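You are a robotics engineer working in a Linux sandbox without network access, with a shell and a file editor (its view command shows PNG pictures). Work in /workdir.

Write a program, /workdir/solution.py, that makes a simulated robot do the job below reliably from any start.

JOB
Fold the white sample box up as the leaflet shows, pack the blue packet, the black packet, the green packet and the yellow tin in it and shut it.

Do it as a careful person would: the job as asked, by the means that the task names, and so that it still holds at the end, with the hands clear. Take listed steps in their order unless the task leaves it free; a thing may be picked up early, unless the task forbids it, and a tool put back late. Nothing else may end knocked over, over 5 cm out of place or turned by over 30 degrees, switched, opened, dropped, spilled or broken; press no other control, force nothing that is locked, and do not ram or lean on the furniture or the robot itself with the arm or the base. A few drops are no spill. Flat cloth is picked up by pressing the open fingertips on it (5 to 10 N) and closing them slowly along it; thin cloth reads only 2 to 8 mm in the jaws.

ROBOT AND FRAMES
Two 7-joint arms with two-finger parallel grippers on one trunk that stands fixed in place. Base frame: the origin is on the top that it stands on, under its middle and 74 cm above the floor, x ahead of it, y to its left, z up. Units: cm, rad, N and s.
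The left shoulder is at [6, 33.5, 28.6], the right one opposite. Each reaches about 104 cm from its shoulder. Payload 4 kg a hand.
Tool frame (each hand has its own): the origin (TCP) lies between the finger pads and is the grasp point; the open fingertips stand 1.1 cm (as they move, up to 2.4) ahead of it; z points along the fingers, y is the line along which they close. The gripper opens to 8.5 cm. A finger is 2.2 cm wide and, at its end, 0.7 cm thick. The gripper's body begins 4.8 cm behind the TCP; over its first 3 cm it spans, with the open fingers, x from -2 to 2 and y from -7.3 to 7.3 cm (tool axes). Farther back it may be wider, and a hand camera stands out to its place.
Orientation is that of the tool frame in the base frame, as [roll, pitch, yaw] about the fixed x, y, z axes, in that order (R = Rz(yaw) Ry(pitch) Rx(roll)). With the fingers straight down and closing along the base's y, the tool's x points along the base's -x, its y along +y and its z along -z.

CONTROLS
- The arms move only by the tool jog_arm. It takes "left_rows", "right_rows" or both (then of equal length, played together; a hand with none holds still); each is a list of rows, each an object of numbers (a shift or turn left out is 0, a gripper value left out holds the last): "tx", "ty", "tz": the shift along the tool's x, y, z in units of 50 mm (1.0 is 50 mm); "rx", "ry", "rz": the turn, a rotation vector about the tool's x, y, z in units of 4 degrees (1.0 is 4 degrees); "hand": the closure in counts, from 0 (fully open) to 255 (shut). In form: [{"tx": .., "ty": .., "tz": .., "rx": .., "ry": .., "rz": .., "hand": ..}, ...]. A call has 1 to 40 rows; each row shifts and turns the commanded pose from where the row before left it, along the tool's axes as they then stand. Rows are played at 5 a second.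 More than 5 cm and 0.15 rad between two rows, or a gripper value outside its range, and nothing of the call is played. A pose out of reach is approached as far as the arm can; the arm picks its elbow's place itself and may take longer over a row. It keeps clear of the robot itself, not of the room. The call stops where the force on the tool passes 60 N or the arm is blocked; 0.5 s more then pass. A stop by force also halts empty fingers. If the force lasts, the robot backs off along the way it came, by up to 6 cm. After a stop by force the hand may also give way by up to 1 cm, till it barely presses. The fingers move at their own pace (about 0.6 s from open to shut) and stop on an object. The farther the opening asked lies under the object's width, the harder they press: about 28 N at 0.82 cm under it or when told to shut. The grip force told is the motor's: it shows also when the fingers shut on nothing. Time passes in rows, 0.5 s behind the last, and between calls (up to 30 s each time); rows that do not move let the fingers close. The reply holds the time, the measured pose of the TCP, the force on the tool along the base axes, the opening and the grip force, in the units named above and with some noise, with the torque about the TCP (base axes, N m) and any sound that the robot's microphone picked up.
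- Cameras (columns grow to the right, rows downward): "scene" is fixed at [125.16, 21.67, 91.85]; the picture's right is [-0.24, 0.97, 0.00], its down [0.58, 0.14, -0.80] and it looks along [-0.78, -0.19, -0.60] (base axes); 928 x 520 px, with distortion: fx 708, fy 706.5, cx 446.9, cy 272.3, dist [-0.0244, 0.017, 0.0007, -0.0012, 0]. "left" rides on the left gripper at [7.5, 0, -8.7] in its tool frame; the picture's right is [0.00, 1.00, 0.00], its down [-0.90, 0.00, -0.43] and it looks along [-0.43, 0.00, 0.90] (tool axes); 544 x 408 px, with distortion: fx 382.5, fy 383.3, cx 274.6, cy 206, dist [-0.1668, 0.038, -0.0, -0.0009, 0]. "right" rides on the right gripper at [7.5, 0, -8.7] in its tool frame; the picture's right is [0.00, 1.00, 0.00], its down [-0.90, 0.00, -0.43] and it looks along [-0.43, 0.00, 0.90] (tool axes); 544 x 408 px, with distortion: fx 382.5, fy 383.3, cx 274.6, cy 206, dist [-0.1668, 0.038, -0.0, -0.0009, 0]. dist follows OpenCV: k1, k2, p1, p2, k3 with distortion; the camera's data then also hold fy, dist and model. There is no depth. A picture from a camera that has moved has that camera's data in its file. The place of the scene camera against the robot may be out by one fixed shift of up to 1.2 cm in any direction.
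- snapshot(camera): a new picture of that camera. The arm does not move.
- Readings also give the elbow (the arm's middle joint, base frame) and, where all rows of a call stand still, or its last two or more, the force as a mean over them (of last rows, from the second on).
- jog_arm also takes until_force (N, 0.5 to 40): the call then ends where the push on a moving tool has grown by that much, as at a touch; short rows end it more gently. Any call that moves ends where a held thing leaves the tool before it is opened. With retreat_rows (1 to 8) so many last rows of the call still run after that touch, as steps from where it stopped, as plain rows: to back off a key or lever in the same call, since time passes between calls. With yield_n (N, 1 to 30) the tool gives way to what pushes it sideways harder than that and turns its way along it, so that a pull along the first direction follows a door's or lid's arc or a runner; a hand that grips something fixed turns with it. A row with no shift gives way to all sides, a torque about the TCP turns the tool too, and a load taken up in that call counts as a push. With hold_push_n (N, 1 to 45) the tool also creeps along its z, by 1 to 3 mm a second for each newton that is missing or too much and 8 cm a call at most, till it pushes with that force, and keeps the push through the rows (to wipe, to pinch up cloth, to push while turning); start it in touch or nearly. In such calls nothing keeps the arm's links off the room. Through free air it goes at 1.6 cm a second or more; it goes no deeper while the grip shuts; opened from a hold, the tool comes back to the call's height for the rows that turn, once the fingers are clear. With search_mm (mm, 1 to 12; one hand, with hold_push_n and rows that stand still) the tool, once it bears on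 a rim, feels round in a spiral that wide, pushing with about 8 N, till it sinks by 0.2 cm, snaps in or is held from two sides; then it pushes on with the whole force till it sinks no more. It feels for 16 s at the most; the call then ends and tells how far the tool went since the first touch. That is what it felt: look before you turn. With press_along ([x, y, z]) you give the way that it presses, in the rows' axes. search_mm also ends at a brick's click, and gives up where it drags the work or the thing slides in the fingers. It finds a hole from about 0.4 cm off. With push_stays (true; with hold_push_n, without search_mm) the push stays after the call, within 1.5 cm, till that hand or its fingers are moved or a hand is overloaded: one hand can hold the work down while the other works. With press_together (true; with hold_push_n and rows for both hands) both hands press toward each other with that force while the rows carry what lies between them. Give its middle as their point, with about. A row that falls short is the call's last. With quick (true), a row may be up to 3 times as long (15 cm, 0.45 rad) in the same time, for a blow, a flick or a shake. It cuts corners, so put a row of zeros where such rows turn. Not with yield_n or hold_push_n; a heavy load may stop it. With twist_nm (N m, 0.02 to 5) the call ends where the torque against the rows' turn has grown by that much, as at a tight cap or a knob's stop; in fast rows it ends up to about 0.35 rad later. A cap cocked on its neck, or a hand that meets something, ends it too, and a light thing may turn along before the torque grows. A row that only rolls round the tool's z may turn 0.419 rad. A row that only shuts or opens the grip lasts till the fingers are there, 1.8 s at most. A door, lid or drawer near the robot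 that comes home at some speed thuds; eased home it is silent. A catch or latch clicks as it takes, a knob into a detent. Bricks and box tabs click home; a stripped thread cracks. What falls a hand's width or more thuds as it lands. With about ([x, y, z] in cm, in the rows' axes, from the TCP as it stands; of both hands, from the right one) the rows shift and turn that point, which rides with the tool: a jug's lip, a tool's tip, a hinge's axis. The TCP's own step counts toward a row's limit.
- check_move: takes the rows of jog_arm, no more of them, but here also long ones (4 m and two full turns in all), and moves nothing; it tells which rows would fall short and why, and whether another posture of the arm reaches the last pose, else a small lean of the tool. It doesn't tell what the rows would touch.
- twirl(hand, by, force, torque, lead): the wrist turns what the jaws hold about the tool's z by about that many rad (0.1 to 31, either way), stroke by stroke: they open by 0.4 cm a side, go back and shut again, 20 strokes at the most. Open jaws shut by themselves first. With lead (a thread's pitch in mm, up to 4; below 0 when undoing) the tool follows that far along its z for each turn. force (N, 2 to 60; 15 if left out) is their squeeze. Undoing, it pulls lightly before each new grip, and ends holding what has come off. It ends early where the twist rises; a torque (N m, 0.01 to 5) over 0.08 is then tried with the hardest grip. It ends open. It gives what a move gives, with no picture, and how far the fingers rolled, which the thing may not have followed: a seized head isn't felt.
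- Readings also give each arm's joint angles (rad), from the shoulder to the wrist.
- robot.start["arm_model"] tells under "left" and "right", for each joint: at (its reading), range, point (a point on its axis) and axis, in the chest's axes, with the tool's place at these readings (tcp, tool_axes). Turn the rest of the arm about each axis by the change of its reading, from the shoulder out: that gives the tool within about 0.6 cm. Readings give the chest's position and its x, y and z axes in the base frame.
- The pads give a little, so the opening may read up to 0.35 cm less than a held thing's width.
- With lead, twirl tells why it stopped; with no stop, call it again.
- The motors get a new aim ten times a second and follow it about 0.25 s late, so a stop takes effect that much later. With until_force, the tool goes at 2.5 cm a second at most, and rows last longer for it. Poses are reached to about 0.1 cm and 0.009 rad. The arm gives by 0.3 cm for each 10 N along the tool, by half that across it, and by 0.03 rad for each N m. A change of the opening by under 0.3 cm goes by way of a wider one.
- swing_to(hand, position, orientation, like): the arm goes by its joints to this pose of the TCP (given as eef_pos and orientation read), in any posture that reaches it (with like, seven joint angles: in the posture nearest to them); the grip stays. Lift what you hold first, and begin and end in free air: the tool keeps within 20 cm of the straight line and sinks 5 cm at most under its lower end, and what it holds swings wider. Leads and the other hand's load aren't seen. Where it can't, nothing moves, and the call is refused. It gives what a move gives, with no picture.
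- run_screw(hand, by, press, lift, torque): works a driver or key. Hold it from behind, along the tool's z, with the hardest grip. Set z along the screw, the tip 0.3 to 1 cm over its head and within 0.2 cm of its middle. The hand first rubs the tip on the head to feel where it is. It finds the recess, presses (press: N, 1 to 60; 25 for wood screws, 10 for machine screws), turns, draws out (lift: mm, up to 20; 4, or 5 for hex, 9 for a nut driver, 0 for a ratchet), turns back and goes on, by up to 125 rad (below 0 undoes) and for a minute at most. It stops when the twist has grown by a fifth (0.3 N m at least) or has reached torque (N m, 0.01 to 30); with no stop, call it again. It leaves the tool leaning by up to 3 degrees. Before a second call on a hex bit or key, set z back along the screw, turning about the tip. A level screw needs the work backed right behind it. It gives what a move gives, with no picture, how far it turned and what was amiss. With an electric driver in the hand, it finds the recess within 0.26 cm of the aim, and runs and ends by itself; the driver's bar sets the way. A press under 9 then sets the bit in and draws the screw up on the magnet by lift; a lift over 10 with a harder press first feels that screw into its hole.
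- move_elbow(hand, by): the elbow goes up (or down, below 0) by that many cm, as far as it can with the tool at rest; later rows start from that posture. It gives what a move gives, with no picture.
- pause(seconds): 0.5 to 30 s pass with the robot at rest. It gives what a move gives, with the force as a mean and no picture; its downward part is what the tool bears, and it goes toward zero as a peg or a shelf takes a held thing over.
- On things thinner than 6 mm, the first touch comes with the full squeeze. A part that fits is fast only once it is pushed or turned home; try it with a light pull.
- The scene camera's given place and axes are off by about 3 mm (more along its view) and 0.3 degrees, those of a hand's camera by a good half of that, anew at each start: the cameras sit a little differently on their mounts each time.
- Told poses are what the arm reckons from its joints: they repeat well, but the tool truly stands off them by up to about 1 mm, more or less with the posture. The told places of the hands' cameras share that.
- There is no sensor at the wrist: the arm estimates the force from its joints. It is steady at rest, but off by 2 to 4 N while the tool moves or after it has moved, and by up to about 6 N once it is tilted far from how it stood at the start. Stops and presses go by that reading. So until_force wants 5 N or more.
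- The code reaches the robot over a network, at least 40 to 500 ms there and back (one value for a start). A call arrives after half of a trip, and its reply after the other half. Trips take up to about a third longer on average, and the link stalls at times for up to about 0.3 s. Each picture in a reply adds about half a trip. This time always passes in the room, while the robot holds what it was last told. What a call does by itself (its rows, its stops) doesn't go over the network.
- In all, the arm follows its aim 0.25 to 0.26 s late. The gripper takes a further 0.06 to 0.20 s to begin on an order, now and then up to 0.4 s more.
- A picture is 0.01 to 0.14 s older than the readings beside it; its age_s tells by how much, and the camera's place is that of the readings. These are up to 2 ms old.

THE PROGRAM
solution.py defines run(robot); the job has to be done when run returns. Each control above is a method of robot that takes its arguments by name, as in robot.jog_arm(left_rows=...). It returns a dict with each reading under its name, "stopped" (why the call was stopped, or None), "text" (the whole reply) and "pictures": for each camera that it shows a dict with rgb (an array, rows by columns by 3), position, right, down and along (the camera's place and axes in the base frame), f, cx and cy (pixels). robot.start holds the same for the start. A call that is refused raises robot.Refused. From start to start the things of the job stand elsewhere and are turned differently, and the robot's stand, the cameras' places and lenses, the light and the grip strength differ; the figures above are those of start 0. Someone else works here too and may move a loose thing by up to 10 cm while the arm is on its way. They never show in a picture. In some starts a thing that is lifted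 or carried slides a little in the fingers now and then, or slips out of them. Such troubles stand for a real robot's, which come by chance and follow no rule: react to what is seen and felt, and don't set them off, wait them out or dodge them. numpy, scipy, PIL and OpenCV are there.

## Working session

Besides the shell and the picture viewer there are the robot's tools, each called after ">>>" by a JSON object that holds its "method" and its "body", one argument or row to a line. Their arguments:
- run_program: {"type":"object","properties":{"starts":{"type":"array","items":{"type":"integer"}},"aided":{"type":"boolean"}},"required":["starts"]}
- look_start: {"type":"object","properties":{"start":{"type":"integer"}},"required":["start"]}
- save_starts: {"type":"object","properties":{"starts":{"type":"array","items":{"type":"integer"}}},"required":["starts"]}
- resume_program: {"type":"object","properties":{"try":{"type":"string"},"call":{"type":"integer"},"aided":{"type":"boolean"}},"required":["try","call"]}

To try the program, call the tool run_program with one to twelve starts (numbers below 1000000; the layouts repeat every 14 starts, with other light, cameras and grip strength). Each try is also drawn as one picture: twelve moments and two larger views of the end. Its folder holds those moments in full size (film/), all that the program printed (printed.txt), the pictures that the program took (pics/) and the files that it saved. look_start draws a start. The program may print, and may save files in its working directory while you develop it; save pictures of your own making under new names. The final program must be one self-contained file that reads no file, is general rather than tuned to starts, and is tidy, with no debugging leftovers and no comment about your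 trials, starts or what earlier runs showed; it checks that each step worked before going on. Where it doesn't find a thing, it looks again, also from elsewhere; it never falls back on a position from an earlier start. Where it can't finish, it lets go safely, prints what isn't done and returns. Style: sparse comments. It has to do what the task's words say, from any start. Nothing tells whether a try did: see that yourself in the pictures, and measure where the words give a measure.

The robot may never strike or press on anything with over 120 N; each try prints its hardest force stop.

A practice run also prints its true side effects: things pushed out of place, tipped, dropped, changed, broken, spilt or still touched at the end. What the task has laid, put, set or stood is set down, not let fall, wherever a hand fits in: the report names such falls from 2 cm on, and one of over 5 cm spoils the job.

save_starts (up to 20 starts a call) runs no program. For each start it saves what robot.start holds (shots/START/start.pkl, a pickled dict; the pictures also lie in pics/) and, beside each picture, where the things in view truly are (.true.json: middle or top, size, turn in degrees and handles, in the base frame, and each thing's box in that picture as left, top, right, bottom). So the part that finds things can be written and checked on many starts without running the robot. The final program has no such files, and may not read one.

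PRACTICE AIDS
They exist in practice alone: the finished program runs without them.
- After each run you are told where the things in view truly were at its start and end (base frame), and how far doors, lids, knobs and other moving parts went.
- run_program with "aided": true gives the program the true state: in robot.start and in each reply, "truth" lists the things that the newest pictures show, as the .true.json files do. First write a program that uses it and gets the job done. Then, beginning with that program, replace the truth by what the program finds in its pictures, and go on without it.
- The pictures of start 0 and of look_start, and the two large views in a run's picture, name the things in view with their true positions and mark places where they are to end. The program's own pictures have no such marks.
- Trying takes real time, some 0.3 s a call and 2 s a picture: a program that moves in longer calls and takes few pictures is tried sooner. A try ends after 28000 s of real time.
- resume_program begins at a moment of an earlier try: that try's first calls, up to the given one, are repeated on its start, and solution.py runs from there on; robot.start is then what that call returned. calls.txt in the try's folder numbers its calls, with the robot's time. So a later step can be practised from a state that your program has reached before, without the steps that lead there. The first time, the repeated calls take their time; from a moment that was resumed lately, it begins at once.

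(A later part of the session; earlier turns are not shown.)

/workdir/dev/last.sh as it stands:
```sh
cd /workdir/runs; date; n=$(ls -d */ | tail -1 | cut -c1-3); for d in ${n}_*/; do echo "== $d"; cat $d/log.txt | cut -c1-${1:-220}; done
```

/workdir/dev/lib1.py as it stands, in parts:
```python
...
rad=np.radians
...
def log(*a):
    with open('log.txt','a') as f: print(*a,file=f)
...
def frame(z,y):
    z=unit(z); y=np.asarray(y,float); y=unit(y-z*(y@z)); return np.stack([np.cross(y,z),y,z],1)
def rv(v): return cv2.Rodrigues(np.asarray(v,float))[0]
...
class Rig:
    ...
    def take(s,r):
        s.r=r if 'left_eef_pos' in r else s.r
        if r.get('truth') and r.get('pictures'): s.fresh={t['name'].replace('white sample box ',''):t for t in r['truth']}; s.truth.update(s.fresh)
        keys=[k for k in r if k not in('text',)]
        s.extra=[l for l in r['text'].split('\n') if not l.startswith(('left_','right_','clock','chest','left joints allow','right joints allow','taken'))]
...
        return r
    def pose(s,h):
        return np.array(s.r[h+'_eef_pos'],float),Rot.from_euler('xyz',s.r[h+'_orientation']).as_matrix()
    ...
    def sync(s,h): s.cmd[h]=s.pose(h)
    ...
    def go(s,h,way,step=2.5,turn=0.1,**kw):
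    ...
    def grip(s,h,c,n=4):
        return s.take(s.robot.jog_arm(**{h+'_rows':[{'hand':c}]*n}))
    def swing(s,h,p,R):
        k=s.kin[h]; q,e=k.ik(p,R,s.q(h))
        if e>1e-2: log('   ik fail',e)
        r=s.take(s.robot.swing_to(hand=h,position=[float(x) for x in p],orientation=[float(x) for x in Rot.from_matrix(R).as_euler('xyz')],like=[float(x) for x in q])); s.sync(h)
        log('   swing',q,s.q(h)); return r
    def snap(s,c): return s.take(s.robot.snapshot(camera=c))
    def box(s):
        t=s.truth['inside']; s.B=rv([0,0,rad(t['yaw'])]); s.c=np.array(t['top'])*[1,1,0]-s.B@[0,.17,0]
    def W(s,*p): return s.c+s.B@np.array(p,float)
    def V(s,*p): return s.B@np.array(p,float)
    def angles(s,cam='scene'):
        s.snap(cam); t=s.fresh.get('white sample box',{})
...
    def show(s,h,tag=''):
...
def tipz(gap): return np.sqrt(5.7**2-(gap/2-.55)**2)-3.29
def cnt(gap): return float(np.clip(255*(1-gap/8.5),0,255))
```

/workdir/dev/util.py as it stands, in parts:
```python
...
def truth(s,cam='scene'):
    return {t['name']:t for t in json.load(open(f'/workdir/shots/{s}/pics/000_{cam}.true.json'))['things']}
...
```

```bash
cd /workdir/dev && sed -i "/log('start keys'/d" lib1.py && cat > e7.py <<'E'
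def run(robot):
    g=Rig(robot); g.box(); W,V=g.W,g.V
    A=abs(robot.start['pictures']['scene']['f']-682.7)<.01
    h,l='right','left'
    def ori(t):
        L=frame(V(-np.sin(t),0,-np.cos(t)),V(1,0,0))
        if L[1,0]<0: L=frame(L[:,2],-L[:,1])
        return L
    s=np.sign(ori(0)[:,1]@V(1,0,0))
    if g.c[0]<30:
        L=frame(-Z,V(1,0,0))
        if L[0,0]>0: L=frame(-Z,V(-1,0,0))
        g.grip(l,0,1); g.go(l,[(W(-2,-4,25),L),(W(-2,-4,1.8),L)],4); g.show(l)
        g.go(l,[g.cmd[l]]*3,hold_push_n=12); g.sync(l); g.show(l)
        p=g.cmd[l][0]
        for d in(V(0,-2.5,0),V(-3,-2.5,0),V(3,0,0)):
            g.go(l,[(p+d,L)],.7,hold_push_n=12); g.show(l); g.angles()
        return
    if A:
        H=frame(V(0,-np.sin(rad(25)),-np.cos(rad(25))),Y)
        g.go(h,[(W(-1,3,9),H,255),(W(-1,3,2.7),H)],4)
        g.go(h,[g.cmd[h]]*3,hold_push_n=30,push_stays=True,press_along=[float(x) for x in H.T@-Z]); g.show(h,'hold')
        L=ori(rad(5)); tip=np.array([0,s*4.25,1.06])
        P=lambda x,z,y=-3:(W(x,y,z)-L@tip,L)
        g.swing(l,*P(14.3,6)); g.angles(); g.box()
        g.go(l,[P(14.1,.8)]); g.go(l,[P(14.1,-1)],.2,until_force=5); g.show(l,'table'); g.show(h)
        z0=(g.pose(l)[0]+L@tip)[2]; log('z0',z0)
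        r=5.1-1.0
        g.go(l,[P(8.65+r,z0-.08)],.5); g.show(l,'pre'); g.show(h)
        g.go(l,[P(8.65+r*np.cos(rad(a)),z0+4.6*np.sin(rad(a))) for a in(20,40,60)],3); g.show(l); g.angles()
        if g.truth['right side']['now']<5: return
        def arc(a,r=4.2):
            a=rad(a); return P(8.65+r*np.cos(a)+.15*np.sin(a),.15+r*np.sin(a)-.25*np.cos(a))
        g.go(l,[arc(b) for b in(80,100,120,135,152)],2); g.take(robot.pause(seconds=12)); g.show(l); g.angles()
        g.go(l,[arc(b) for b in(130,100,70)],2.5); g.angles(); g.box()
        # ear with the back of the inner finger
        L=ori(0); E=lambda x,y,gap=8.5:(W(x+gap/2,y,1.0+tipz(gap)),L,cnt(gap))
        g.go(l,[P(10,8),(E(11,-11)[0]+7*Z,L),E(11,-11)],3)
        g.go(l,[E(7.5,-10.5),E(5.5,-8.8)],1); g.show(l,'ear1'); g.angles(); g.snap(l)
        g.go(l,[E(4.5,-6),E(4.5,-3.5)],1); g.show(l,'ear2'); g.angles()
        g.go(l,[E(6.5,-3.5,4),E(7.9,-3.5,1)],1); g.grip(l,255,5); g.show(l,'ear3'); g.angles()
        g.go(l,[E(6.5,-3.5,4),E(4.5,-3.5,8.5),(E(4.5,-3.5)[0]+6*Z,L)],2); g.angles()
    else:
        g.go(h,[(g.cmd[h][0]+[0,-20,5],g.cmd[h][1])],4)
        def Q(t,gap,x,z,c=None): 
            L=ori(rad(t)); return (W(x,-2,z)-L@[0,-s*(gap/2+.7),tipz(gap)],L,cnt(c or gap))
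        g.go(l,[Q(3,6.8,6.6,8),Q(3,6.8,6.6,.6)],4,.14)
        g.go(l,[g.cmd[l]]*3,hold_push_n=15); g.sync(l); g.show(l,'press')
        g.take(robot.jog_arm(left_rows=[{'hand':cnt(5.6)}]*3,hold_push_n=15)); g.show(l,'pinch'); g.angles()
        gap=g.r[l+'_finger_gap']
        g.take(robot.jog_arm(left_rows=[{'rx':-s*7/4*np.sign(1)*(1 if (rv(g.pose(l)[1][:,0]*-s*.1)@g.pose(l)[1][:,1]*s)[2]>(g.pose(l)[1][:,1]*s)[2] else -1)}]*4,hold_push_n=15,about=[0,float(-s*(gap/2+.7)),float(tipz(gap))])); g.show(l,'roll'); g.angles()
        g.take(robot.jog_arm(left_rows=[{'hand':cnt(7.5)}]*2)); g.show(l,'open'); g.angles()
E
cat lib1.py e7.py > ../solution.py
```

```text
(no output)
```

>>> {"method": "run_program", "body": {
  "starts": [7,21,12],
  "aided": true
}}

```text
start 7: the program ran to its end; ended at 12 s after 9 calls; force stops 0; side effects: kit box is still touched; picture: runs/009_start7/film.png
truly, at the start (base frame, cm): white sample box middle [52.2, 13.5, 0.2], turned 177.0 degrees; blue packet middle [45.0, 42.5, 1.0], turned 176.0 degrees; white sample box inside top [52.2, 13.3, 0.3], turned 177.0 degrees; black packet middle [42.9, 56.3, 0.9], turned 22.0 degrees; green packet middle [53.5, 51.1, 1.0], turned 156.0 degrees; yellow tin middle [61.8, 44.5, 0.9], turned -1.0 degrees; white sample box right back ear middle [40.5, 3.9, 0.2], turned to 0.0 degrees (shut 90.0, open 0.0); leaflet middle [16.5, -5.2, 13.3], turned 90.0 degrees; white sample box right lid wing middle [41.1, -6.2, 0.2], turned to 0.0 degrees (shut 90.0, open 0.0); white sample box right side middle [41.0, 14.0, 0.2], turned to -0.0 degrees (shut 90.0, open 0.0); white sample box back wall middle [51.7, 3.3, 0.2], turned to -0.0 degrees (shut 90.0, open 0.0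); white sample box lid middle [51.2, -6.4, 0.2], turned to -0.0 degrees (shut 90.0, open 0.0); white sample box inner wall middle [53.0, 29.4, 0.2], turned to -0.0 degrees (shut 90.0, open 0.0); white sample box right front ear middle [41.5, 24.3, 0.2], turned to -0.0 degrees (shut 90.0, open 0.0); white sample box wall top middle [52.9, 26.6, 0.2], turned to -0.0 degrees (shut 90.0, open 0.0); white sample box lid flap middle [50.8, -15.6, 0.2], turned to 0.0 degrees (shut 90.0, open 0.0)
truly, at the end (base frame, cm): white sample box middle [52.8, 13.7, 0.2], turned 177.0 degrees; blue packet middle [45.0, 42.5, 1.0], turned 176.0 degrees; white sample box inside top [52.7, 13.6, 0.3], turned 177.0 degrees; black packet middle [42.9, 56.3, 0.9], turned 22.0 degrees; green packet middle [53.5, 51.1, 1.0], turned 156.0 degrees; yellow tin middle [61.8, 44.5, 0.9], turned -1.0 degrees; white sample box right side middle [41.6, 14.4, 0.2], turned to 0.1 degrees (shut 90.0, open 0.0); white sample box back wall middle [52.2, 3.5, 0.2], turned to 0.2 degrees (shut 90.0, open 0.0); white sample box right front ear middle [42.2, 24.6, 0.2], turned to 0.0 degrees (shut 90.0, open 0.0); white sample box left side middle [64.0, 13.1, 0.2], turned to 0.1 degrees (shut 90.0, open 0.0); white sample box front wall middle [53.3, 23.9, 0.2], turned to 0.1 degrees (shut 90.0, open 0.0); white sample box left back ear middle [63.4, 2.9, 0.2], turned to 0.1 degrees (shut 90.0, open 0.0); white sample box wall top middle [53.5, 26.8, 0.2], turned to -0.0 degrees (shut 90.0, open 0.0); white sample box right back ear middle [41.0, 4.2, 0.2], turned to 0.1 degrees (shut 90.0, open 0.0); white sample box inner wall middle [53.7, 29.7, 0.2], turned to -0.0 degrees (shut 90.0, open 0.0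); white sample box left front ear middle [64.5, 23.3, 0.2], turned to -0.0 degrees (shut 90.0, open 0.0)
truly, parts that move: white sample box right back ear turns from 90 (shut) to 0 (open) degrees: 0 at the start, 0 to 0.1 on the way, 0.1 at the end; white sample box right lid wing turns from 90 (shut) to 0 (open) degrees: 0 at the start, 0 to 0 on the way, 0 at the end; white sample box right side turns from 90 (shut) to 0 (open) degrees: -0 at the start, -0 to 0.1 on the way, 0.1 at the end; white sample box back wall turns from 90 (shut) to 0 (open) degrees: -0 at the start, -0 to 0.2 on the way, 0.2 at the end; white sample box lid turns from 90 (shut) to 0 (open) degrees: -0 at the start, -0.1 to -0 on the way, -0.1 at the end; white sample box inner wall turns from 90 (shut) to 0 (open) degrees: -0 at the start, -0 to -0 on the way, -0 at the end; white sample box right front ear turns from 90 (shut) to 0 (open) degrees: -0 at the start, -0 to -0 on the way, 0 at the end; white sample box wall top turns from 90 (shut) to 0 (open) degrees: -0 at the start, -0 to -0 on the way, -0 at the end

start 21: the program ran to its end; ended at 11 s after 9 calls; force stops 0; side effects: none; picture: runs/009_start21/film.png
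truly, at the start (base frame, cm): white sample box middle [52.2, 13.5, 0.2], turned 177.0 degrees; blue packet middle [45.0, 42.5, 1.0], turned 176.0 degrees; white sample box inside top [52.2, 13.3, 0.3], turned 177.0 degrees; black packet middle [42.9, 56.3, 0.9], turned 22.0 degrees; green packet middle [53.5, 51.1, 1.0], turned 156.0 degrees; yellow tin middle [61.8, 44.5, 0.9], turned -1.0 degrees; white sample box right back ear middle [40.5, 3.9, 0.2], turned to 0.0 degrees (shut 90.0, open 0.0); white sample box right side middle [41.0, 14.0, 0.2], turned to -0.0 degrees (shut 90.0, open 0.0); white sample box back wall middle [51.7, 3.3, 0.2], turned to -0.0 degrees (shut 90.0, open 0.0); white sample box right lid wing middle [41.1, -6.2, 0.2], turned to 0.0 degrees (shut 90.0, open 0.0); white sample box lid middle [51.2, -6.4, 0.2], turned to -0.0 degrees (shut 90.0, open 0.0); white sample box right front ear middle [41.5, 24.3, 0.2], turned to -0.0 degrees (shut 90.0, open 0.0); white sample box front wall middle [52.7, 23.7, 0.2], turned to -0.0 degrees (shut 90.0, open 0.0); white sample box left back ear middle [62.9, 2.8, 0.2], turned to 0.0 degrees (shut 90.0, open 0.0); white sample box left side middle [63.4, 12.9, 0.2], turned to -0.0 degrees (shut 90.0, open 0.0); white sample box wall top middle [52.9, 26.6, 0.2], turned to -0.0 degrees (shut 90.0, open 0.0)
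truly, at the end (base frame, cm): white sample box middle [52.4, 13.5, 0.2], turned 177.0 degrees; blue packet middle [45.0, 42.5, 1.0], turned 176.0 degrees; white sample box inside top [52.4, 13.3, 0.3], turned 177.0 degrees; black packet middle [42.9, 56.3, 0.9], turned 22.0 degrees; green packet middle [53.5, 51.1, 1.0], turned 156.0 degrees; yellow tin middle [61.8, 44.5, 0.9], turned -1.0 degrees; white sample box right side middle [41.2, 14.1, 0.2], turned to 0.4 degrees (shut 90.0, open 0.0); white sample box right front ear middle [41.7, 24.3, 0.2], turned to 0.0 degrees (shut 90.0, open 0.0); white sample box right back ear middle [40.7, 3.9, 0.2], turned to 0.0 degrees (shut 90.0, open 0.0); white sample box front wall middle [52.9, 23.7, 0.2], turned to -0.0 degrees (shut 90.0, open 0.0); white sample box wall top middle [53.0, 26.6, 0.2], turned to -0.0 degrees (shut 90.0, open 0.0); white sample box back wall middle [51.9, 3.3, 0.2], turned to -0.0 degrees (shut 90.0, open 0.0); white sample box inner wall middle [53.2, 29.5, 0.2], turned to -0.0 degrees (shut 90.0, open 0.0); white sample box left side middle [63.6, 13.0, 0.2], turned to 0.0 degrees (shut 90.0, open 0.0); white sample box right lid wing middle [41.2, -6.2, 0.2], turned to 0.2 degrees (shut 90.0, open 0.0); white sample box left front ear middle [64.1, 23.2, 0.2], turned to -0.0 degrees (shut 90.0, open 0.0)
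truly, parts that move: white sample box right back ear turns from 90 (shut) to 0 (open) degrees: 0 at the start, 0 to 0 on the way, 0 at the end; white sample box right side turns from 90 (shut) to 0 (open) degrees: -0 at the start, -0 to 0.4 on the way, 0.4 at the end; white sample box back wall turns from 90 (shut) to 0 (open) degrees: -0 at the start, -0 to -0 on the way, -0 at the end; white sample box right lid wing turns from 90 (shut) to 0 (open) degrees: 0 at the start, 0 to 0.2 on the way, 0.2 at the end; white sample box lid turns from 90 (shut) to 0 (open) degrees: -0 at the start, -0 to -0 on the way, -0 at the end; white sample box right front ear turns from 90 (shut) to 0 (open) degrees: -0 at the start, -0 to -0 on the way, 0 at the end; white sample box front wall turns from 90 (shut) to 0 (open) degrees: -0 at the start, -0 to 0.1 on the way, -0 at the end; white sample box left back ear turns from 90 (shut) to 0 (open) degrees: 0 at the start, 0 to 0 on the way, 0 at the end

start 12: the program ran to its end; ended at 15 s after 9 calls; force stops 0; side effects: kit box is still touched; picture: runs/009_start12/film.png
truly, at the start (base frame, cm): white sample box middle [10.7, -12.7, 0.2], turned 142.0 degrees; blue packet middle [33.4, -12.9, 1.0], turned -136.0 degrees; white sample box inside top [10.6, -12.8, 0.3], turned 142.0 degrees; black packet middle [12.2, 11.3, 0.9], turned -162.0 degrees; green packet middle [26.6, 7.0, 1.0], turned -69.0 degrees; yellow tin middle [35.1, -2.1, 0.9], turned 135.0 degrees; white sample box inner wall middle [20.5, -0.1, 0.2], turned to -0.0 degrees (shut 90.0, open 0.0); white sample box wall top middle [18.8, -2.3, 0.2], turned to -0.0 degrees (shut 90.0, open 0.0); white sample box left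 front ear middle [25.9, -11.4, 0.2], turned to -0.0 degrees (shut 90.0, open 0.0); white sample box front wall middle [17.0, -4.6, 0.2], turned to -0.0 degrees (shut 90.0, open 0.0)
truly, at the end (base frame, cm): white sample box middle [9.6, -12.1, 0.2], turned 143.0 degrees; blue packet middle [33.4, -12.9, 1.0], turned -136.0 degrees; black packet middle [12.2, 11.3, 0.9], turned -162.0 degrees; green packet middle [26.6, 7.0, 1.0], turned -69.0 degrees; yellow tin middle [35.1, -2.1, 0.9], turned 135.0 degrees; white sample box front wall middle [15.7, -3.9, 0.2], turned to 0.0 degrees (shut 90.0, open 0.0); white sample box wall top middle [17.4, -1.5, 0.2], turned to -0.0 degrees (shut 90.0, open 0.0); white sample box left side middle [18.6, -18.8, 0.2], turned to 0.2 degrees (shut 90.0, open 0.0); white sample box inner wall middle [19.1, 0.7, 0.2], turned to -0.0 degrees (shut 90.0, open 0.0); white sample box left front ear middle [24.7, -10.5, 0.2], turned to 0.0 degrees (shut 90.0, open 0.0); white sample box right side middle [0.6, -5.4, 0.2], turned to 0.2 degrees (shut 90.0, open 0.0); white sample box right front ear middle [6.7, 2.9, 0.2], turned to 0.0 degrees (shut 90.0, open 0.0); white sample box back wall middle [3.5, -20.3, 0.2], turned to 0.0 degrees (shut 90.0, open 0.0); white sample box left back ear middle [12.5, -26.9, 0.2], turned to 0.2 degrees (shut 90.0, open 0.0); white sample box right back ear middle [-5.5, -13.5, 0.2], turned to 0.2 degrees (shut 90.0, open 0.0); white sample box lid middle [-2.3, -28.0, 0.2], turned to -0.0 degrees (shut 90.0, open 0.0)
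truly, parts that move: white sample box inner wall turns from 90 (shut) to 0 (open) degrees: -0 at the start, -0 to -0 on the way, -0 at the end; white sample box wall top turns from 90 (shut) to 0 (open) degrees: -0 at the start, -0 to -0 on the way, -0 at the end; white sample box left front ear turns from 90 (shut) to 0 (open) degrees: -0 at the start, -0 to -0 on the way, 0 at the end; white sample box front wall turns from 90 (shut) to 0 (open) degrees: -0 at the start, -0 to -0 on the way, 0 at the end; white sample box left side turns from 90 (shut) to 0 (open) degrees: 0 at the start, 0 to 0.2 on the way, 0.2 at the end; white sample box right side turns from 90 (shut) to 0 (open) degrees: -0 at the start, -0 to 0.2 on the way, 0.2 at the end; white sample box back wall turns from 90 (shut) to 0 (open) degrees: -0 at the start, -0 to -0 on the way, 0 at the end; white sample box right front ear turns from 90 (shut) to 0 (open) degrees: -0 at the start, -0 to -0 on the way, 0 at the end
```

```bash
sh /workdir/dev/last.sh; cd /workdir/runs; stat -c '%n %w %z' 009*/log.txt 009*/film.png
```

```text
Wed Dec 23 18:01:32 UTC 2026
== 009_start12/
 left t 5.1 p [-1.89 -4.    1.72] cmd-p [-0.11  0.    0.08] F [-0.1  -0.84  1.2 ] gap 8.51 gf 0.2
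 left t 6.6 p [-1.93 -4.02  1.37] cmd-p [0. 0. 0.] F [ 1.06 -1.78  7.4 ] gap 8.55 gf 0.2
 left t 8.2 p [-2.13 -6.    1.31] cmd-p [ 0.2  -0.52  0.06] F [0.2  3.96 9.7 ] gap 8.66 gf 1.1
   ANG {} [11.8, -11.6, 0.2] 142.0 0
 left t 10.5 p [-4.71 -6.3   1.28] cmd-p [-0.23 -0.22  0.09] F [ 5.88 -2.   13.1 ] gap 8.66 gf 1.2
   ANG {} [13.2, -12.4, 0.2] 141.0 0
 left t 13.9 p [ 0.63 -3.92  1.29] cmd-p [ 0.44 -0.1   0.08] F [-4.2 -2.9 10.2] gap 8.7 gf 1.7
   ANG {} [9.6, -12.1, 0.2] 143.0 0
== 009_start21/
press left t 6.4 p [10.8  -1.99  1.77] cmd-p [0. 0. 0.] F [ 2.11 -0.31  9.95] gap 6.97 gf 4.8
pinch left t 7.8 p [11.07 -1.96  2.07] cmd-p [-0.27 -0.02 -0.3 ] F [ 6.48 -0.8  16.99] gap 5.75 gf 7.4
   ANG {} [52.1, 13.5, 0.2] 177.0 0
   >> stopped in row 4 (left hand): the held thing left the tool
roll left t 9.2 p [ 9.85 -2.01  2.56] cmd-p [ 0.95  0.02 -0.79] F [3.05 0.96 2.2 ] gap 5.68 gf 0.2
   ANG {} [52.3, 13.5, 0.2] 177.0 0
open left t 10.7 p [ 9.92 -2.    2.49] cmd-p [ 0.88  0.02 -0.72] F [2.15 0.54 2.18] gap 7.57 gf 0.2
   ANG {} [52.4, 13.5, 0.2] 177.0 0
== 009_start7/
hold right t 3.6 p [-1.06  2.91  2.5 ] cmd-p [0.06 0.09 0.2 ] F [ 3.75  7.3  15.95] gap 0.0 gf 17.8
   swing [ 0.53  0.52  0.12  2.08 -0.06  0.46 -1.89] [ 0.54  0.52  0.14  2.08 -0.09  0.47 -1.86]
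   ANG {} [52.4, 13.6, 0.2] 177.0 0
   >> stopped in row 6 (left hand): the force on the tool changed by as much as was asked
table left t 9.8 p [ 9.93 -3.06  1.48] cmd-p [0. 0. 0.] F [ 2.32 -0.28  0.7 ] gap 8.51 gf 0.1
 right t 9.8 p [-0.92  2.97  2.48] cmd-p [0.11 0.14 0.22] F [ 5.99  9.83 28.7 ] gap 0.0 gf 17.8
z0 0.05362171334520238
pre left t 11.0 p [ 9.26 -3.06  1.39] cmd-p [-0.65  0.06  0.01] F [10.11  0.13  4.9 ] gap 8.58 gf 0.0
 right t 11.0 p [-1.15  2.91  2.48] cmd-p [0.34 0.2  0.22] F [ 2.26  6.63 27.6 ] gap 0.0 gf 17.4
 left t 12.2 p [ 6.57 -2.99  5.51] cmd-p [-0.02 -0.01 -0.05] F [0.55 1.03 0.6 ] gap 8.51 gf 0.1
   ANG {} [52.8, 13.7, 0.2] 177.0 0
009_start12/log.txt 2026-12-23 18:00:48.409145156 +0000 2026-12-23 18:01:09.213144221 +0000
009_start21/log.txt 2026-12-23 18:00:48.841145136 +0000 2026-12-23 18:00:59.229144670 +0000
009_start7/log.txt 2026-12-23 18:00:51.078146939 +0000 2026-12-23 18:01:09.217144221 +0000
009_start12/film.png 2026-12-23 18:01:30.585143262 +0000 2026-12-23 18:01:30.585143262 +0000
009_start21/film.png 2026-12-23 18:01:06.545144341 +0000 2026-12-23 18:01:06.549144341 +0000
009_start7/film.png 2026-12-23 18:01:31.461143222 +0000 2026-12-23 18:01:31.461143222 +0000
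```

```bash
cd /workdir; ls; ls dev runs; cat dev/lib1.py
```

```text
dev
pics
runs
shots
solution.py
start0
dev:
e1.py
e2.py
e3.py
e4.py
e5.py
e6.py
e7.py
last.sh
lib0.py
lib1.py
maps.py
mont.py
rect.py
util.py

runs:
002_start7
003_start7
004_start21
004_start7
005_start21
005_start7
006_start21
006_start7
007_start21
007_start7
008_start7
009_start12
009_start21
009_start7
import numpy as np, cv2, time, pickle
from scipy.spatial.transform import Rotation as Rot
np.set_printoptions(precision=2,suppress=True,linewidth=160)
X,Y,Z=np.eye(3)
rad=np.radians
LOG=[]
def log(*a):
    with open('log.txt','a') as f: print(*a,file=f)
def unit(v):
    v=np.asarray(v,float); return v/np.linalg.norm(v)
def frame(z,y):
    z=unit(z); y=np.asarray(y,float); y=unit(y-z*(y@z)); return np.stack([np.cross(y,z),y,z],1)
def rv(v): return cv2.Rodrigues(np.asarray(v,float))[0]
def logm(R): return Rot.from_matrix(R).as_rotvec()
class Kin:
    def __init__(s,start,h):
        m=start['arm_model'][h]; C=np.array(start['chest axes']).T; o=np.array(start['chest position'])
        s.at=np.array(m['at']); s.lim=np.array(m['range']); s.pt=np.array(m['point'])@C.T+o
        s.ax=np.array([unit(a) for a in m['axis']])@C.T; s.tcp=C@m['tcp']+o
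        s.R0=Rot.from_matrix(C@np.array(m['tool_axes']).T).as_matrix()
    def fk(s,q):
        R=np.eye(3); t=np.zeros(3); P=[];A=[]
        for i in range(7):
            P.append(R@s.pt[i]+t); A.append(R@s.ax[i])
            Q=rv(s.ax[i]*(q[i]-s.at[i])); t=t+R@(s.pt[i]-Q@s.pt[i]); R=R@Q
        return R@s.tcp+t,R@s.R0,np.array(P),np.array(A)
    def ik(s,p,R,q,bias=True,n=60):
        q=np.array(q,float)
        for k in range(n):
            a,Q,P,A=s.fk(q); e=np.r_[(p-a)/30,logm(R@Q.T)]
            J=np.vstack([np.cross(A,a-P).T/30,A.T]); Ji=J.T@np.linalg.inv(J@J.T+1e-3*np.eye(6))
            d=Ji@e
            if bias and k<n-15:
                g=np.cross(A,P[3]-P)[:,2]*(np.arange(7)<3)/100
                g=g+0.5*(np.clip(q,s.lim[:,0]+.4,s.lim[:,1]-.4)-q)
                d+=(np.eye(7)-Ji@J)@g
            d*=min(1,.4/(np.abs(d).max()+1e-9)); q=q+d
            q[::2]=(q[::2]+np.pi)%(2*np.pi)-np.pi
            q=np.clip(q,s.lim[:,0],s.lim[:,1])
        return q,np.linalg.norm(e)
class Rig:
    def __init__(s,robot):
        s.robot=robot; s.truth={}; s.r=None; s.take(robot.start)
        if s.r is None: s.take(robot.pause(seconds=.5))
        if not s.truth: s.snap('scene')
        s.cmd={h:s.pose(h) for h in('left','right')}
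        st=robot.start if 'arm_model' in robot.start else pickle.load(open('/workdir/shots/7/start.pkl','rb'))
        s.kin={h:Kin(st,h) for h in('left','right')}
    def take(s,r):
        s.r=r if 'left_eef_pos' in r else s.r
        if r.get('truth') and r.get('pictures'): s.fresh={t['name'].replace('white sample box ',''):t for t in r['truth']}; s.truth.update(s.fresh)
        keys=[k for k in r if k not in('text',)]
        s.extra=[l for l in r['text'].split('\n') if not l.startswith(('left_','right_','clock','chest','left joints allow','right joints allow','taken'))]
        if s.extra: log('   >>',' | '.join(s.extra).split('; the commanded')[0])
        return r
    def pose(s,h):
        return np.array(s.r[h+'_eef_pos'],float),Rot.from_euler('xyz',s.r[h+'_orientation']).as_matrix()
    def q(s,h): return np.array(s.r[h+'_joint angles'])
    def force(s,h): return np.array(s.r.get(h+'_mean force',s.r[h+'_force']))
    def sync(s,h): s.cmd[h]=s.pose(h)
    def rows(s,h,way,step=2.5,turn=0.1):
        p,R=s.cmd[h]; out=[]
        for w in way:
            q,Q=w[0],w[1]; q=np.asarray(q,float)
            v=logm(R.T@Q); n=max(1,int(np.ceil(max(np.linalg.norm(q-p)/step,np.linalg.norm(v)/turn))))
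            d=(q-p)/n
            for i in range(n):
                t=R.T@d/5; r=v/n/np.radians(4)
                row=dict(tx=t[0],ty=t[1],tz=t[2],rx=r[0],ry=r[1],rz=r[2])
                if len(w)>2 and w[2] is not None: row['hand']=w[2]
                out.append({k:float(x) for k,x in row.items()}); p=p+d; R=R@rv(v/n)
        return out,(p,R)
    def go(s,h,way,step=2.5,turn=0.1,**kw):
        rows,end=s.rows(h,way,step,turn)
        for i in range(0,len(rows),40):
            r=s.take(s.robot.jog_arm(**{h+'_rows':rows[i:i+40]},**kw))
            if r['stopped']:
                s.sync(h); return r
        s.cmd[h]=end
        if np.linalg.norm(end[0]-s.pose(h)[0])>1.5: log('   SHORT',h,end[0]-s.pose(h)[0]); s.sync(h)
        return r
    def grip(s,h,c,n=4):
        return s.take(s.robot.jog_arm(**{h+'_rows':[{'hand':c}]*n}))
    def swing(s,h,p,R):
        k=s.kin[h]; q,e=k.ik(p,R,s.q(h))
        if e>1e-2: log('   ik fail',e)
        r=s.take(s.robot.swing_to(hand=h,position=[float(x) for x in p],orientation=[float(x) for x in Rot.from_matrix(R).as_euler('xyz')],like=[float(x) for x in q])); s.sync(h)
        log('   swing',q,s.q(h)); return r
    def snap(s,c): return s.take(s.robot.snapshot(camera=c))
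    def box(s):
        t=s.truth['inside']; s.B=rv([0,0,rad(t['yaw'])]); s.c=np.array(t['top'])*[1,1,0]-s.B@[0,.17,0]
    def W(s,*p): return s.c+s.B@np.array(p,float)
    def V(s,*p): return s.B@np.array(p,float)
    def angles(s,cam='scene'):
        s.snap(cam); t=s.fresh.get('white sample box',{})
        log('   ANG',{k:v['now'] for k,v in s.fresh.items() if 'now' in v and abs(v['now'])>.5},t.get('centre'),t.get('yaw'),t.get('tilt'))
    def show(s,h,tag=''):
        p,R=s.pose(h); log(tag,h,'t',s.r['clock'],'p',s.B.T@(p-s.c),'cmd-p',s.B.T@(s.cmd[h][0]-p),'F',s.B.T@s.force(h),'gap',s.r[h+'_finger_gap'],'gf',s.r[h+'_gripper_force'])
def tipz(gap): return np.sqrt(5.7**2-(gap/2-.55)**2)-3.29
def cnt(gap): return float(np.clip(255*(1-gap/8.5),0,255))
```

View /workdir/start0/pics/000_scene.png

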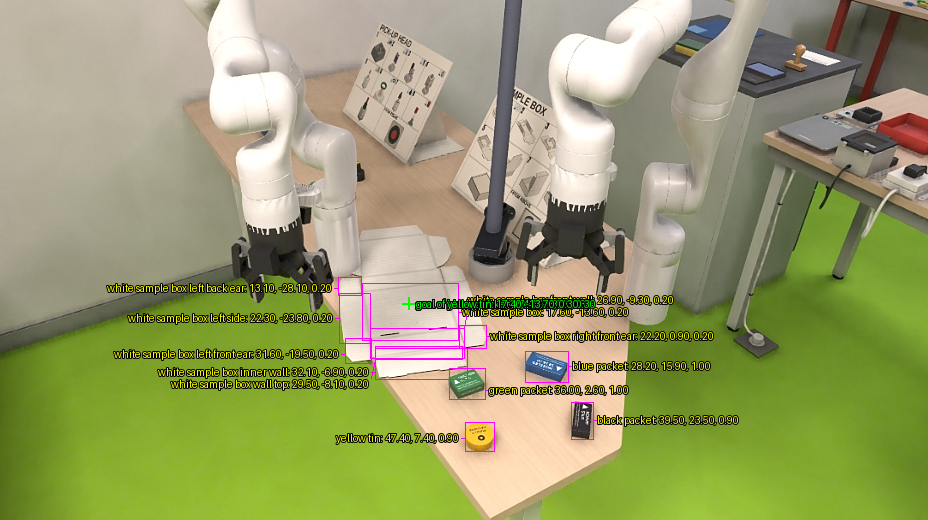

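```bash
cd /workdir; cat dev/util.py dev/rect.py dev/mont.py dev/last.sh; cat dev/e5.py; ls shots/7 shots/7/pics; ls runs/009_start12 runs/009_start12/*
```

```text
import pickle, json, numpy as np, cv2
from PIL import Image
def load(s): return pickle.load(open(f'/workdir/shots/{s}/start.pkl','rb'))
def truth(s,cam='scene'):
    return {t['name']:t for t in json.load(open(f'/workdir/shots/{s}/pics/000_{cam}.true.json'))['things']}
def project(p,P):
    d=np.asarray(P,float)-np.asarray(p['position'])
    z=d@np.asarray(p['along']); x=d@np.asarray(p['right'])/z; y=d@np.asarray(p['down'])/z
    k1,k2,p1,p2,k3=p.get('dist',[0]*5)
    r2=x*x+y*y; g=1+r2*(k1+r2*(k2+r2*k3))
    xd=x*g+2*p1*x*y+p2*(r2+2*x*x); yd=y*g+p1*(r2+2*y*y)+2*p2*x*y
    bad=(z<=0)|(r2>1.6)
    return np.where(bad[...,None],-1e4,np.stack([p['cx']+p['f']*xd,p['cy']+p.get('fy',p['f'])*yd],-1))
def loadpic(path):
    p=json.load(open(path.replace('.png','.json'))); p['rgb']=np.array(Image.open(path).convert('RGB')); return p
def warp(p,P):
    uv=project(p,P).astype(np.float32)
    return cv2.remap(p['rgb'],uv[...,0],uv[...,1],cv2.INTER_CUBIC)
from util import *
def ortho(p,c,yaw,x0,x1,y0,y1,k,z=0.3):
    a=np.radians(yaw); B=np.array([[np.cos(a),-np.sin(a),0],[np.sin(a),np.cos(a),0],[0,0,1]])
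    c=np.array([c[0],c[1],0.])
    Xg,Yg=np.meshgrid(np.arange(x0,x1,1/k),np.arange(y0,y1,1/k),indexing='ij')
    im=warp(p,np.stack([Xg,Yg,0*Xg+z],-1)@B.T+c).copy()
    for x in range(int(np.ceil(x0)),int(x1)+1):
        for y in range(int(np.ceil(y0)),int(y1)+1):
            cv2.circle(im,(int(round((y-y0)*k)),int(round((x-x0)*k))),2 if x%5==0 and y%5==0 else 0,(255,0,0),-1)
    return im
if __name__=='__main__':
    p=loadpic('/workdir/runs/002_start7/pics/003_left.png')
    Image.fromarray(ortho(p,(52.2,13.5),177,-15,15,-20,16,40)).save('/tmp/a.png')
import sys
from PIL import Image, ImageDraw
out=sys.argv[1]; cols=int(sys.argv[2]); fs=sys.argv[3:]
ims=[Image.open(f).convert('RGB') for f in fs]
w=max(i.size[0] for i in ims); h=max(i.size[1] for i in ims)
M=Image.new('RGB',(w*cols,h*((len(ims)+cols-1)//cols)))
for k,(i,f) in enumerate(zip(ims,fs)):
    ImageDraw.Draw(i).text((3,3),f.split('/')[-1],fill=(255,0,255)); M.paste(i,((k%cols)*w,(k//cols)*h))
M.save(out)
cd /workdir/runs; date; n=$(ls -d */ | tail -1 | cut -c1-3); for d in ${n}_*/; do echo "== $d"; cat $d/log.txt | cut -c1-${1:-220}; done
def run(robot):
    g=Rig(robot); g.box(); W,V=g.W,g.V
    A=abs(robot.start['pictures']['scene']['f']-682.7)<.01
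    h,l='right','left'
    def ori(t):
        L=frame(V(-np.sin(t),0,-np.cos(t)),V(1,0,0))
        if L[1,0]<0: L=frame(L[:,2],-L[:,1])
        return L
    s=np.sign(ori(0)[:,1]@V(1,0,0))
    if A:
        H=frame(V(0,-np.sin(rad(25)),-np.cos(rad(25))),Y)
        g.go(h,[(W(0,6.5,9),H,255),(W(0,6.5,2.7),H)],4)
        g.go(h,[g.cmd[h]]*3,hold_push_n=25,push_stays=True,press_along=[float(x) for x in H.T@-Z]); g.show(h,'hold')
        L=ori(rad(-15)); tip=np.array([0,-s*4.25,1.06])
        P=lambda x,z:(W(-x,-5,z)-L@tip,L)
        g.swing(l,*P(14.6,6)); g.angles(); g.box()
        g.go(l,[P(14.6,-1.3)]); g.show(l,'down')
        g.go(l,[P(13.0,-1.3)],.3); g.show(l,'pre'); g.show(h)
        for x,z in((12.9,-.5),(12.7,.3),(12.3,1),(11.5,1.7)):
            g.go(l,[P(x,z)],.4); g.show(l,(x,z)); g.angles()
        if g.truth['left side']['now']<5: return
        g.go(l,[P(14,1)],1); g.show(l,'back'); g.angles()
        g.go(l,[P(14.6,-1),P(13,-1),P(12.3,1),P(11.5,1.7)],.6)
        for x,z in((9,3),(7,4),(5.3,3)):
            g.go(l,[P(x,z)],1); g.show(l,x); g.angles()
            g.go(l,[P(12.5,2)],2); g.show(l,'back'); g.angles()
        g.take(robot.pause(seconds=6)); g.angles(); g.show(h)
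    else:
        g.go(h,[(g.cmd[h][0]+[0,-20,5],g.cmd[h][1])],4)
        def Q(t,gap,x,z,c=None): 
            L=ori(rad(t)); return (W(x,-2,z)-L@[0,-s*(gap/2+.7),tipz(gap)],L,cnt(c or gap))
        g.grip(l,cnt(6.8),1)
        g.swing(l,*Q(3,6.8,6.6,6)[:2])
        g.go(l,[Q(3,6.8,6.6,1)]); g.go(l,[Q(3,6.8,6.6,-.9)],.3); g.show(l,'press')
        g.go(l,[Q(3,6.4,6.9,-.9,5.7),Q(3,6,7.0,-.9,5.0)]); g.show(l,'pinch'); g.angles()
        gap=g.r[l+'_finger_gap']
        for aa in((3,6,9,12,15),(18,21,24),(27,30,33)):
            g.go(l,[Q(3-a,gap,7,-.9,gap-.9) for a in aa],1,.1); g.show(l,aa); g.angles()
        g.go(l,[Q(-30,7,7,-.3)]); g.show(l,'open'); g.angles()
shots/7:
pics
start.pkl

shots/7/pics:
000_left.json
000_left.png
000_left.true.json
000_right.json
000_right.png
000_right.true.json
000_scene.json
000_scene.png
000_scene.true.json
runs/009_start12/calls.txt
runs/009_start12/film.png
runs/009_start12/log.txt
runs/009_start12/printed.txt
runs/009_start12/solution.py

runs/009_start12:
calls.txt
film
film.png
log.txt
pics
printed.txt
solution.py

runs/009_start12/film:
00_0s.png
01_0s.png
02_5s.png
03_5s.png
04_9s.png
05_9s.png
06_11s.png
07_11s.png
08_14s.png
09_14s.png
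10_15s.png
11_15s.png

runs/009_start12/pics:
000_left.json
000_left.png
000_right.json
000_right.png
000_scene.json
000_scene.png
006_scene.json
006_scene.png
008_scene.json
008_scene.png
010_scene.json
010_scene.png
```

```bash
cd /workdir; python dev/mont.py /tmp/m.png 3 shots/{7,6,8,10,1,11,4,5,13}/pics/000_scene.png; python -c "
from PIL import Image; print(Image.open('/tmp/m.png').size)"
```

```text
(2784, 1560)
```

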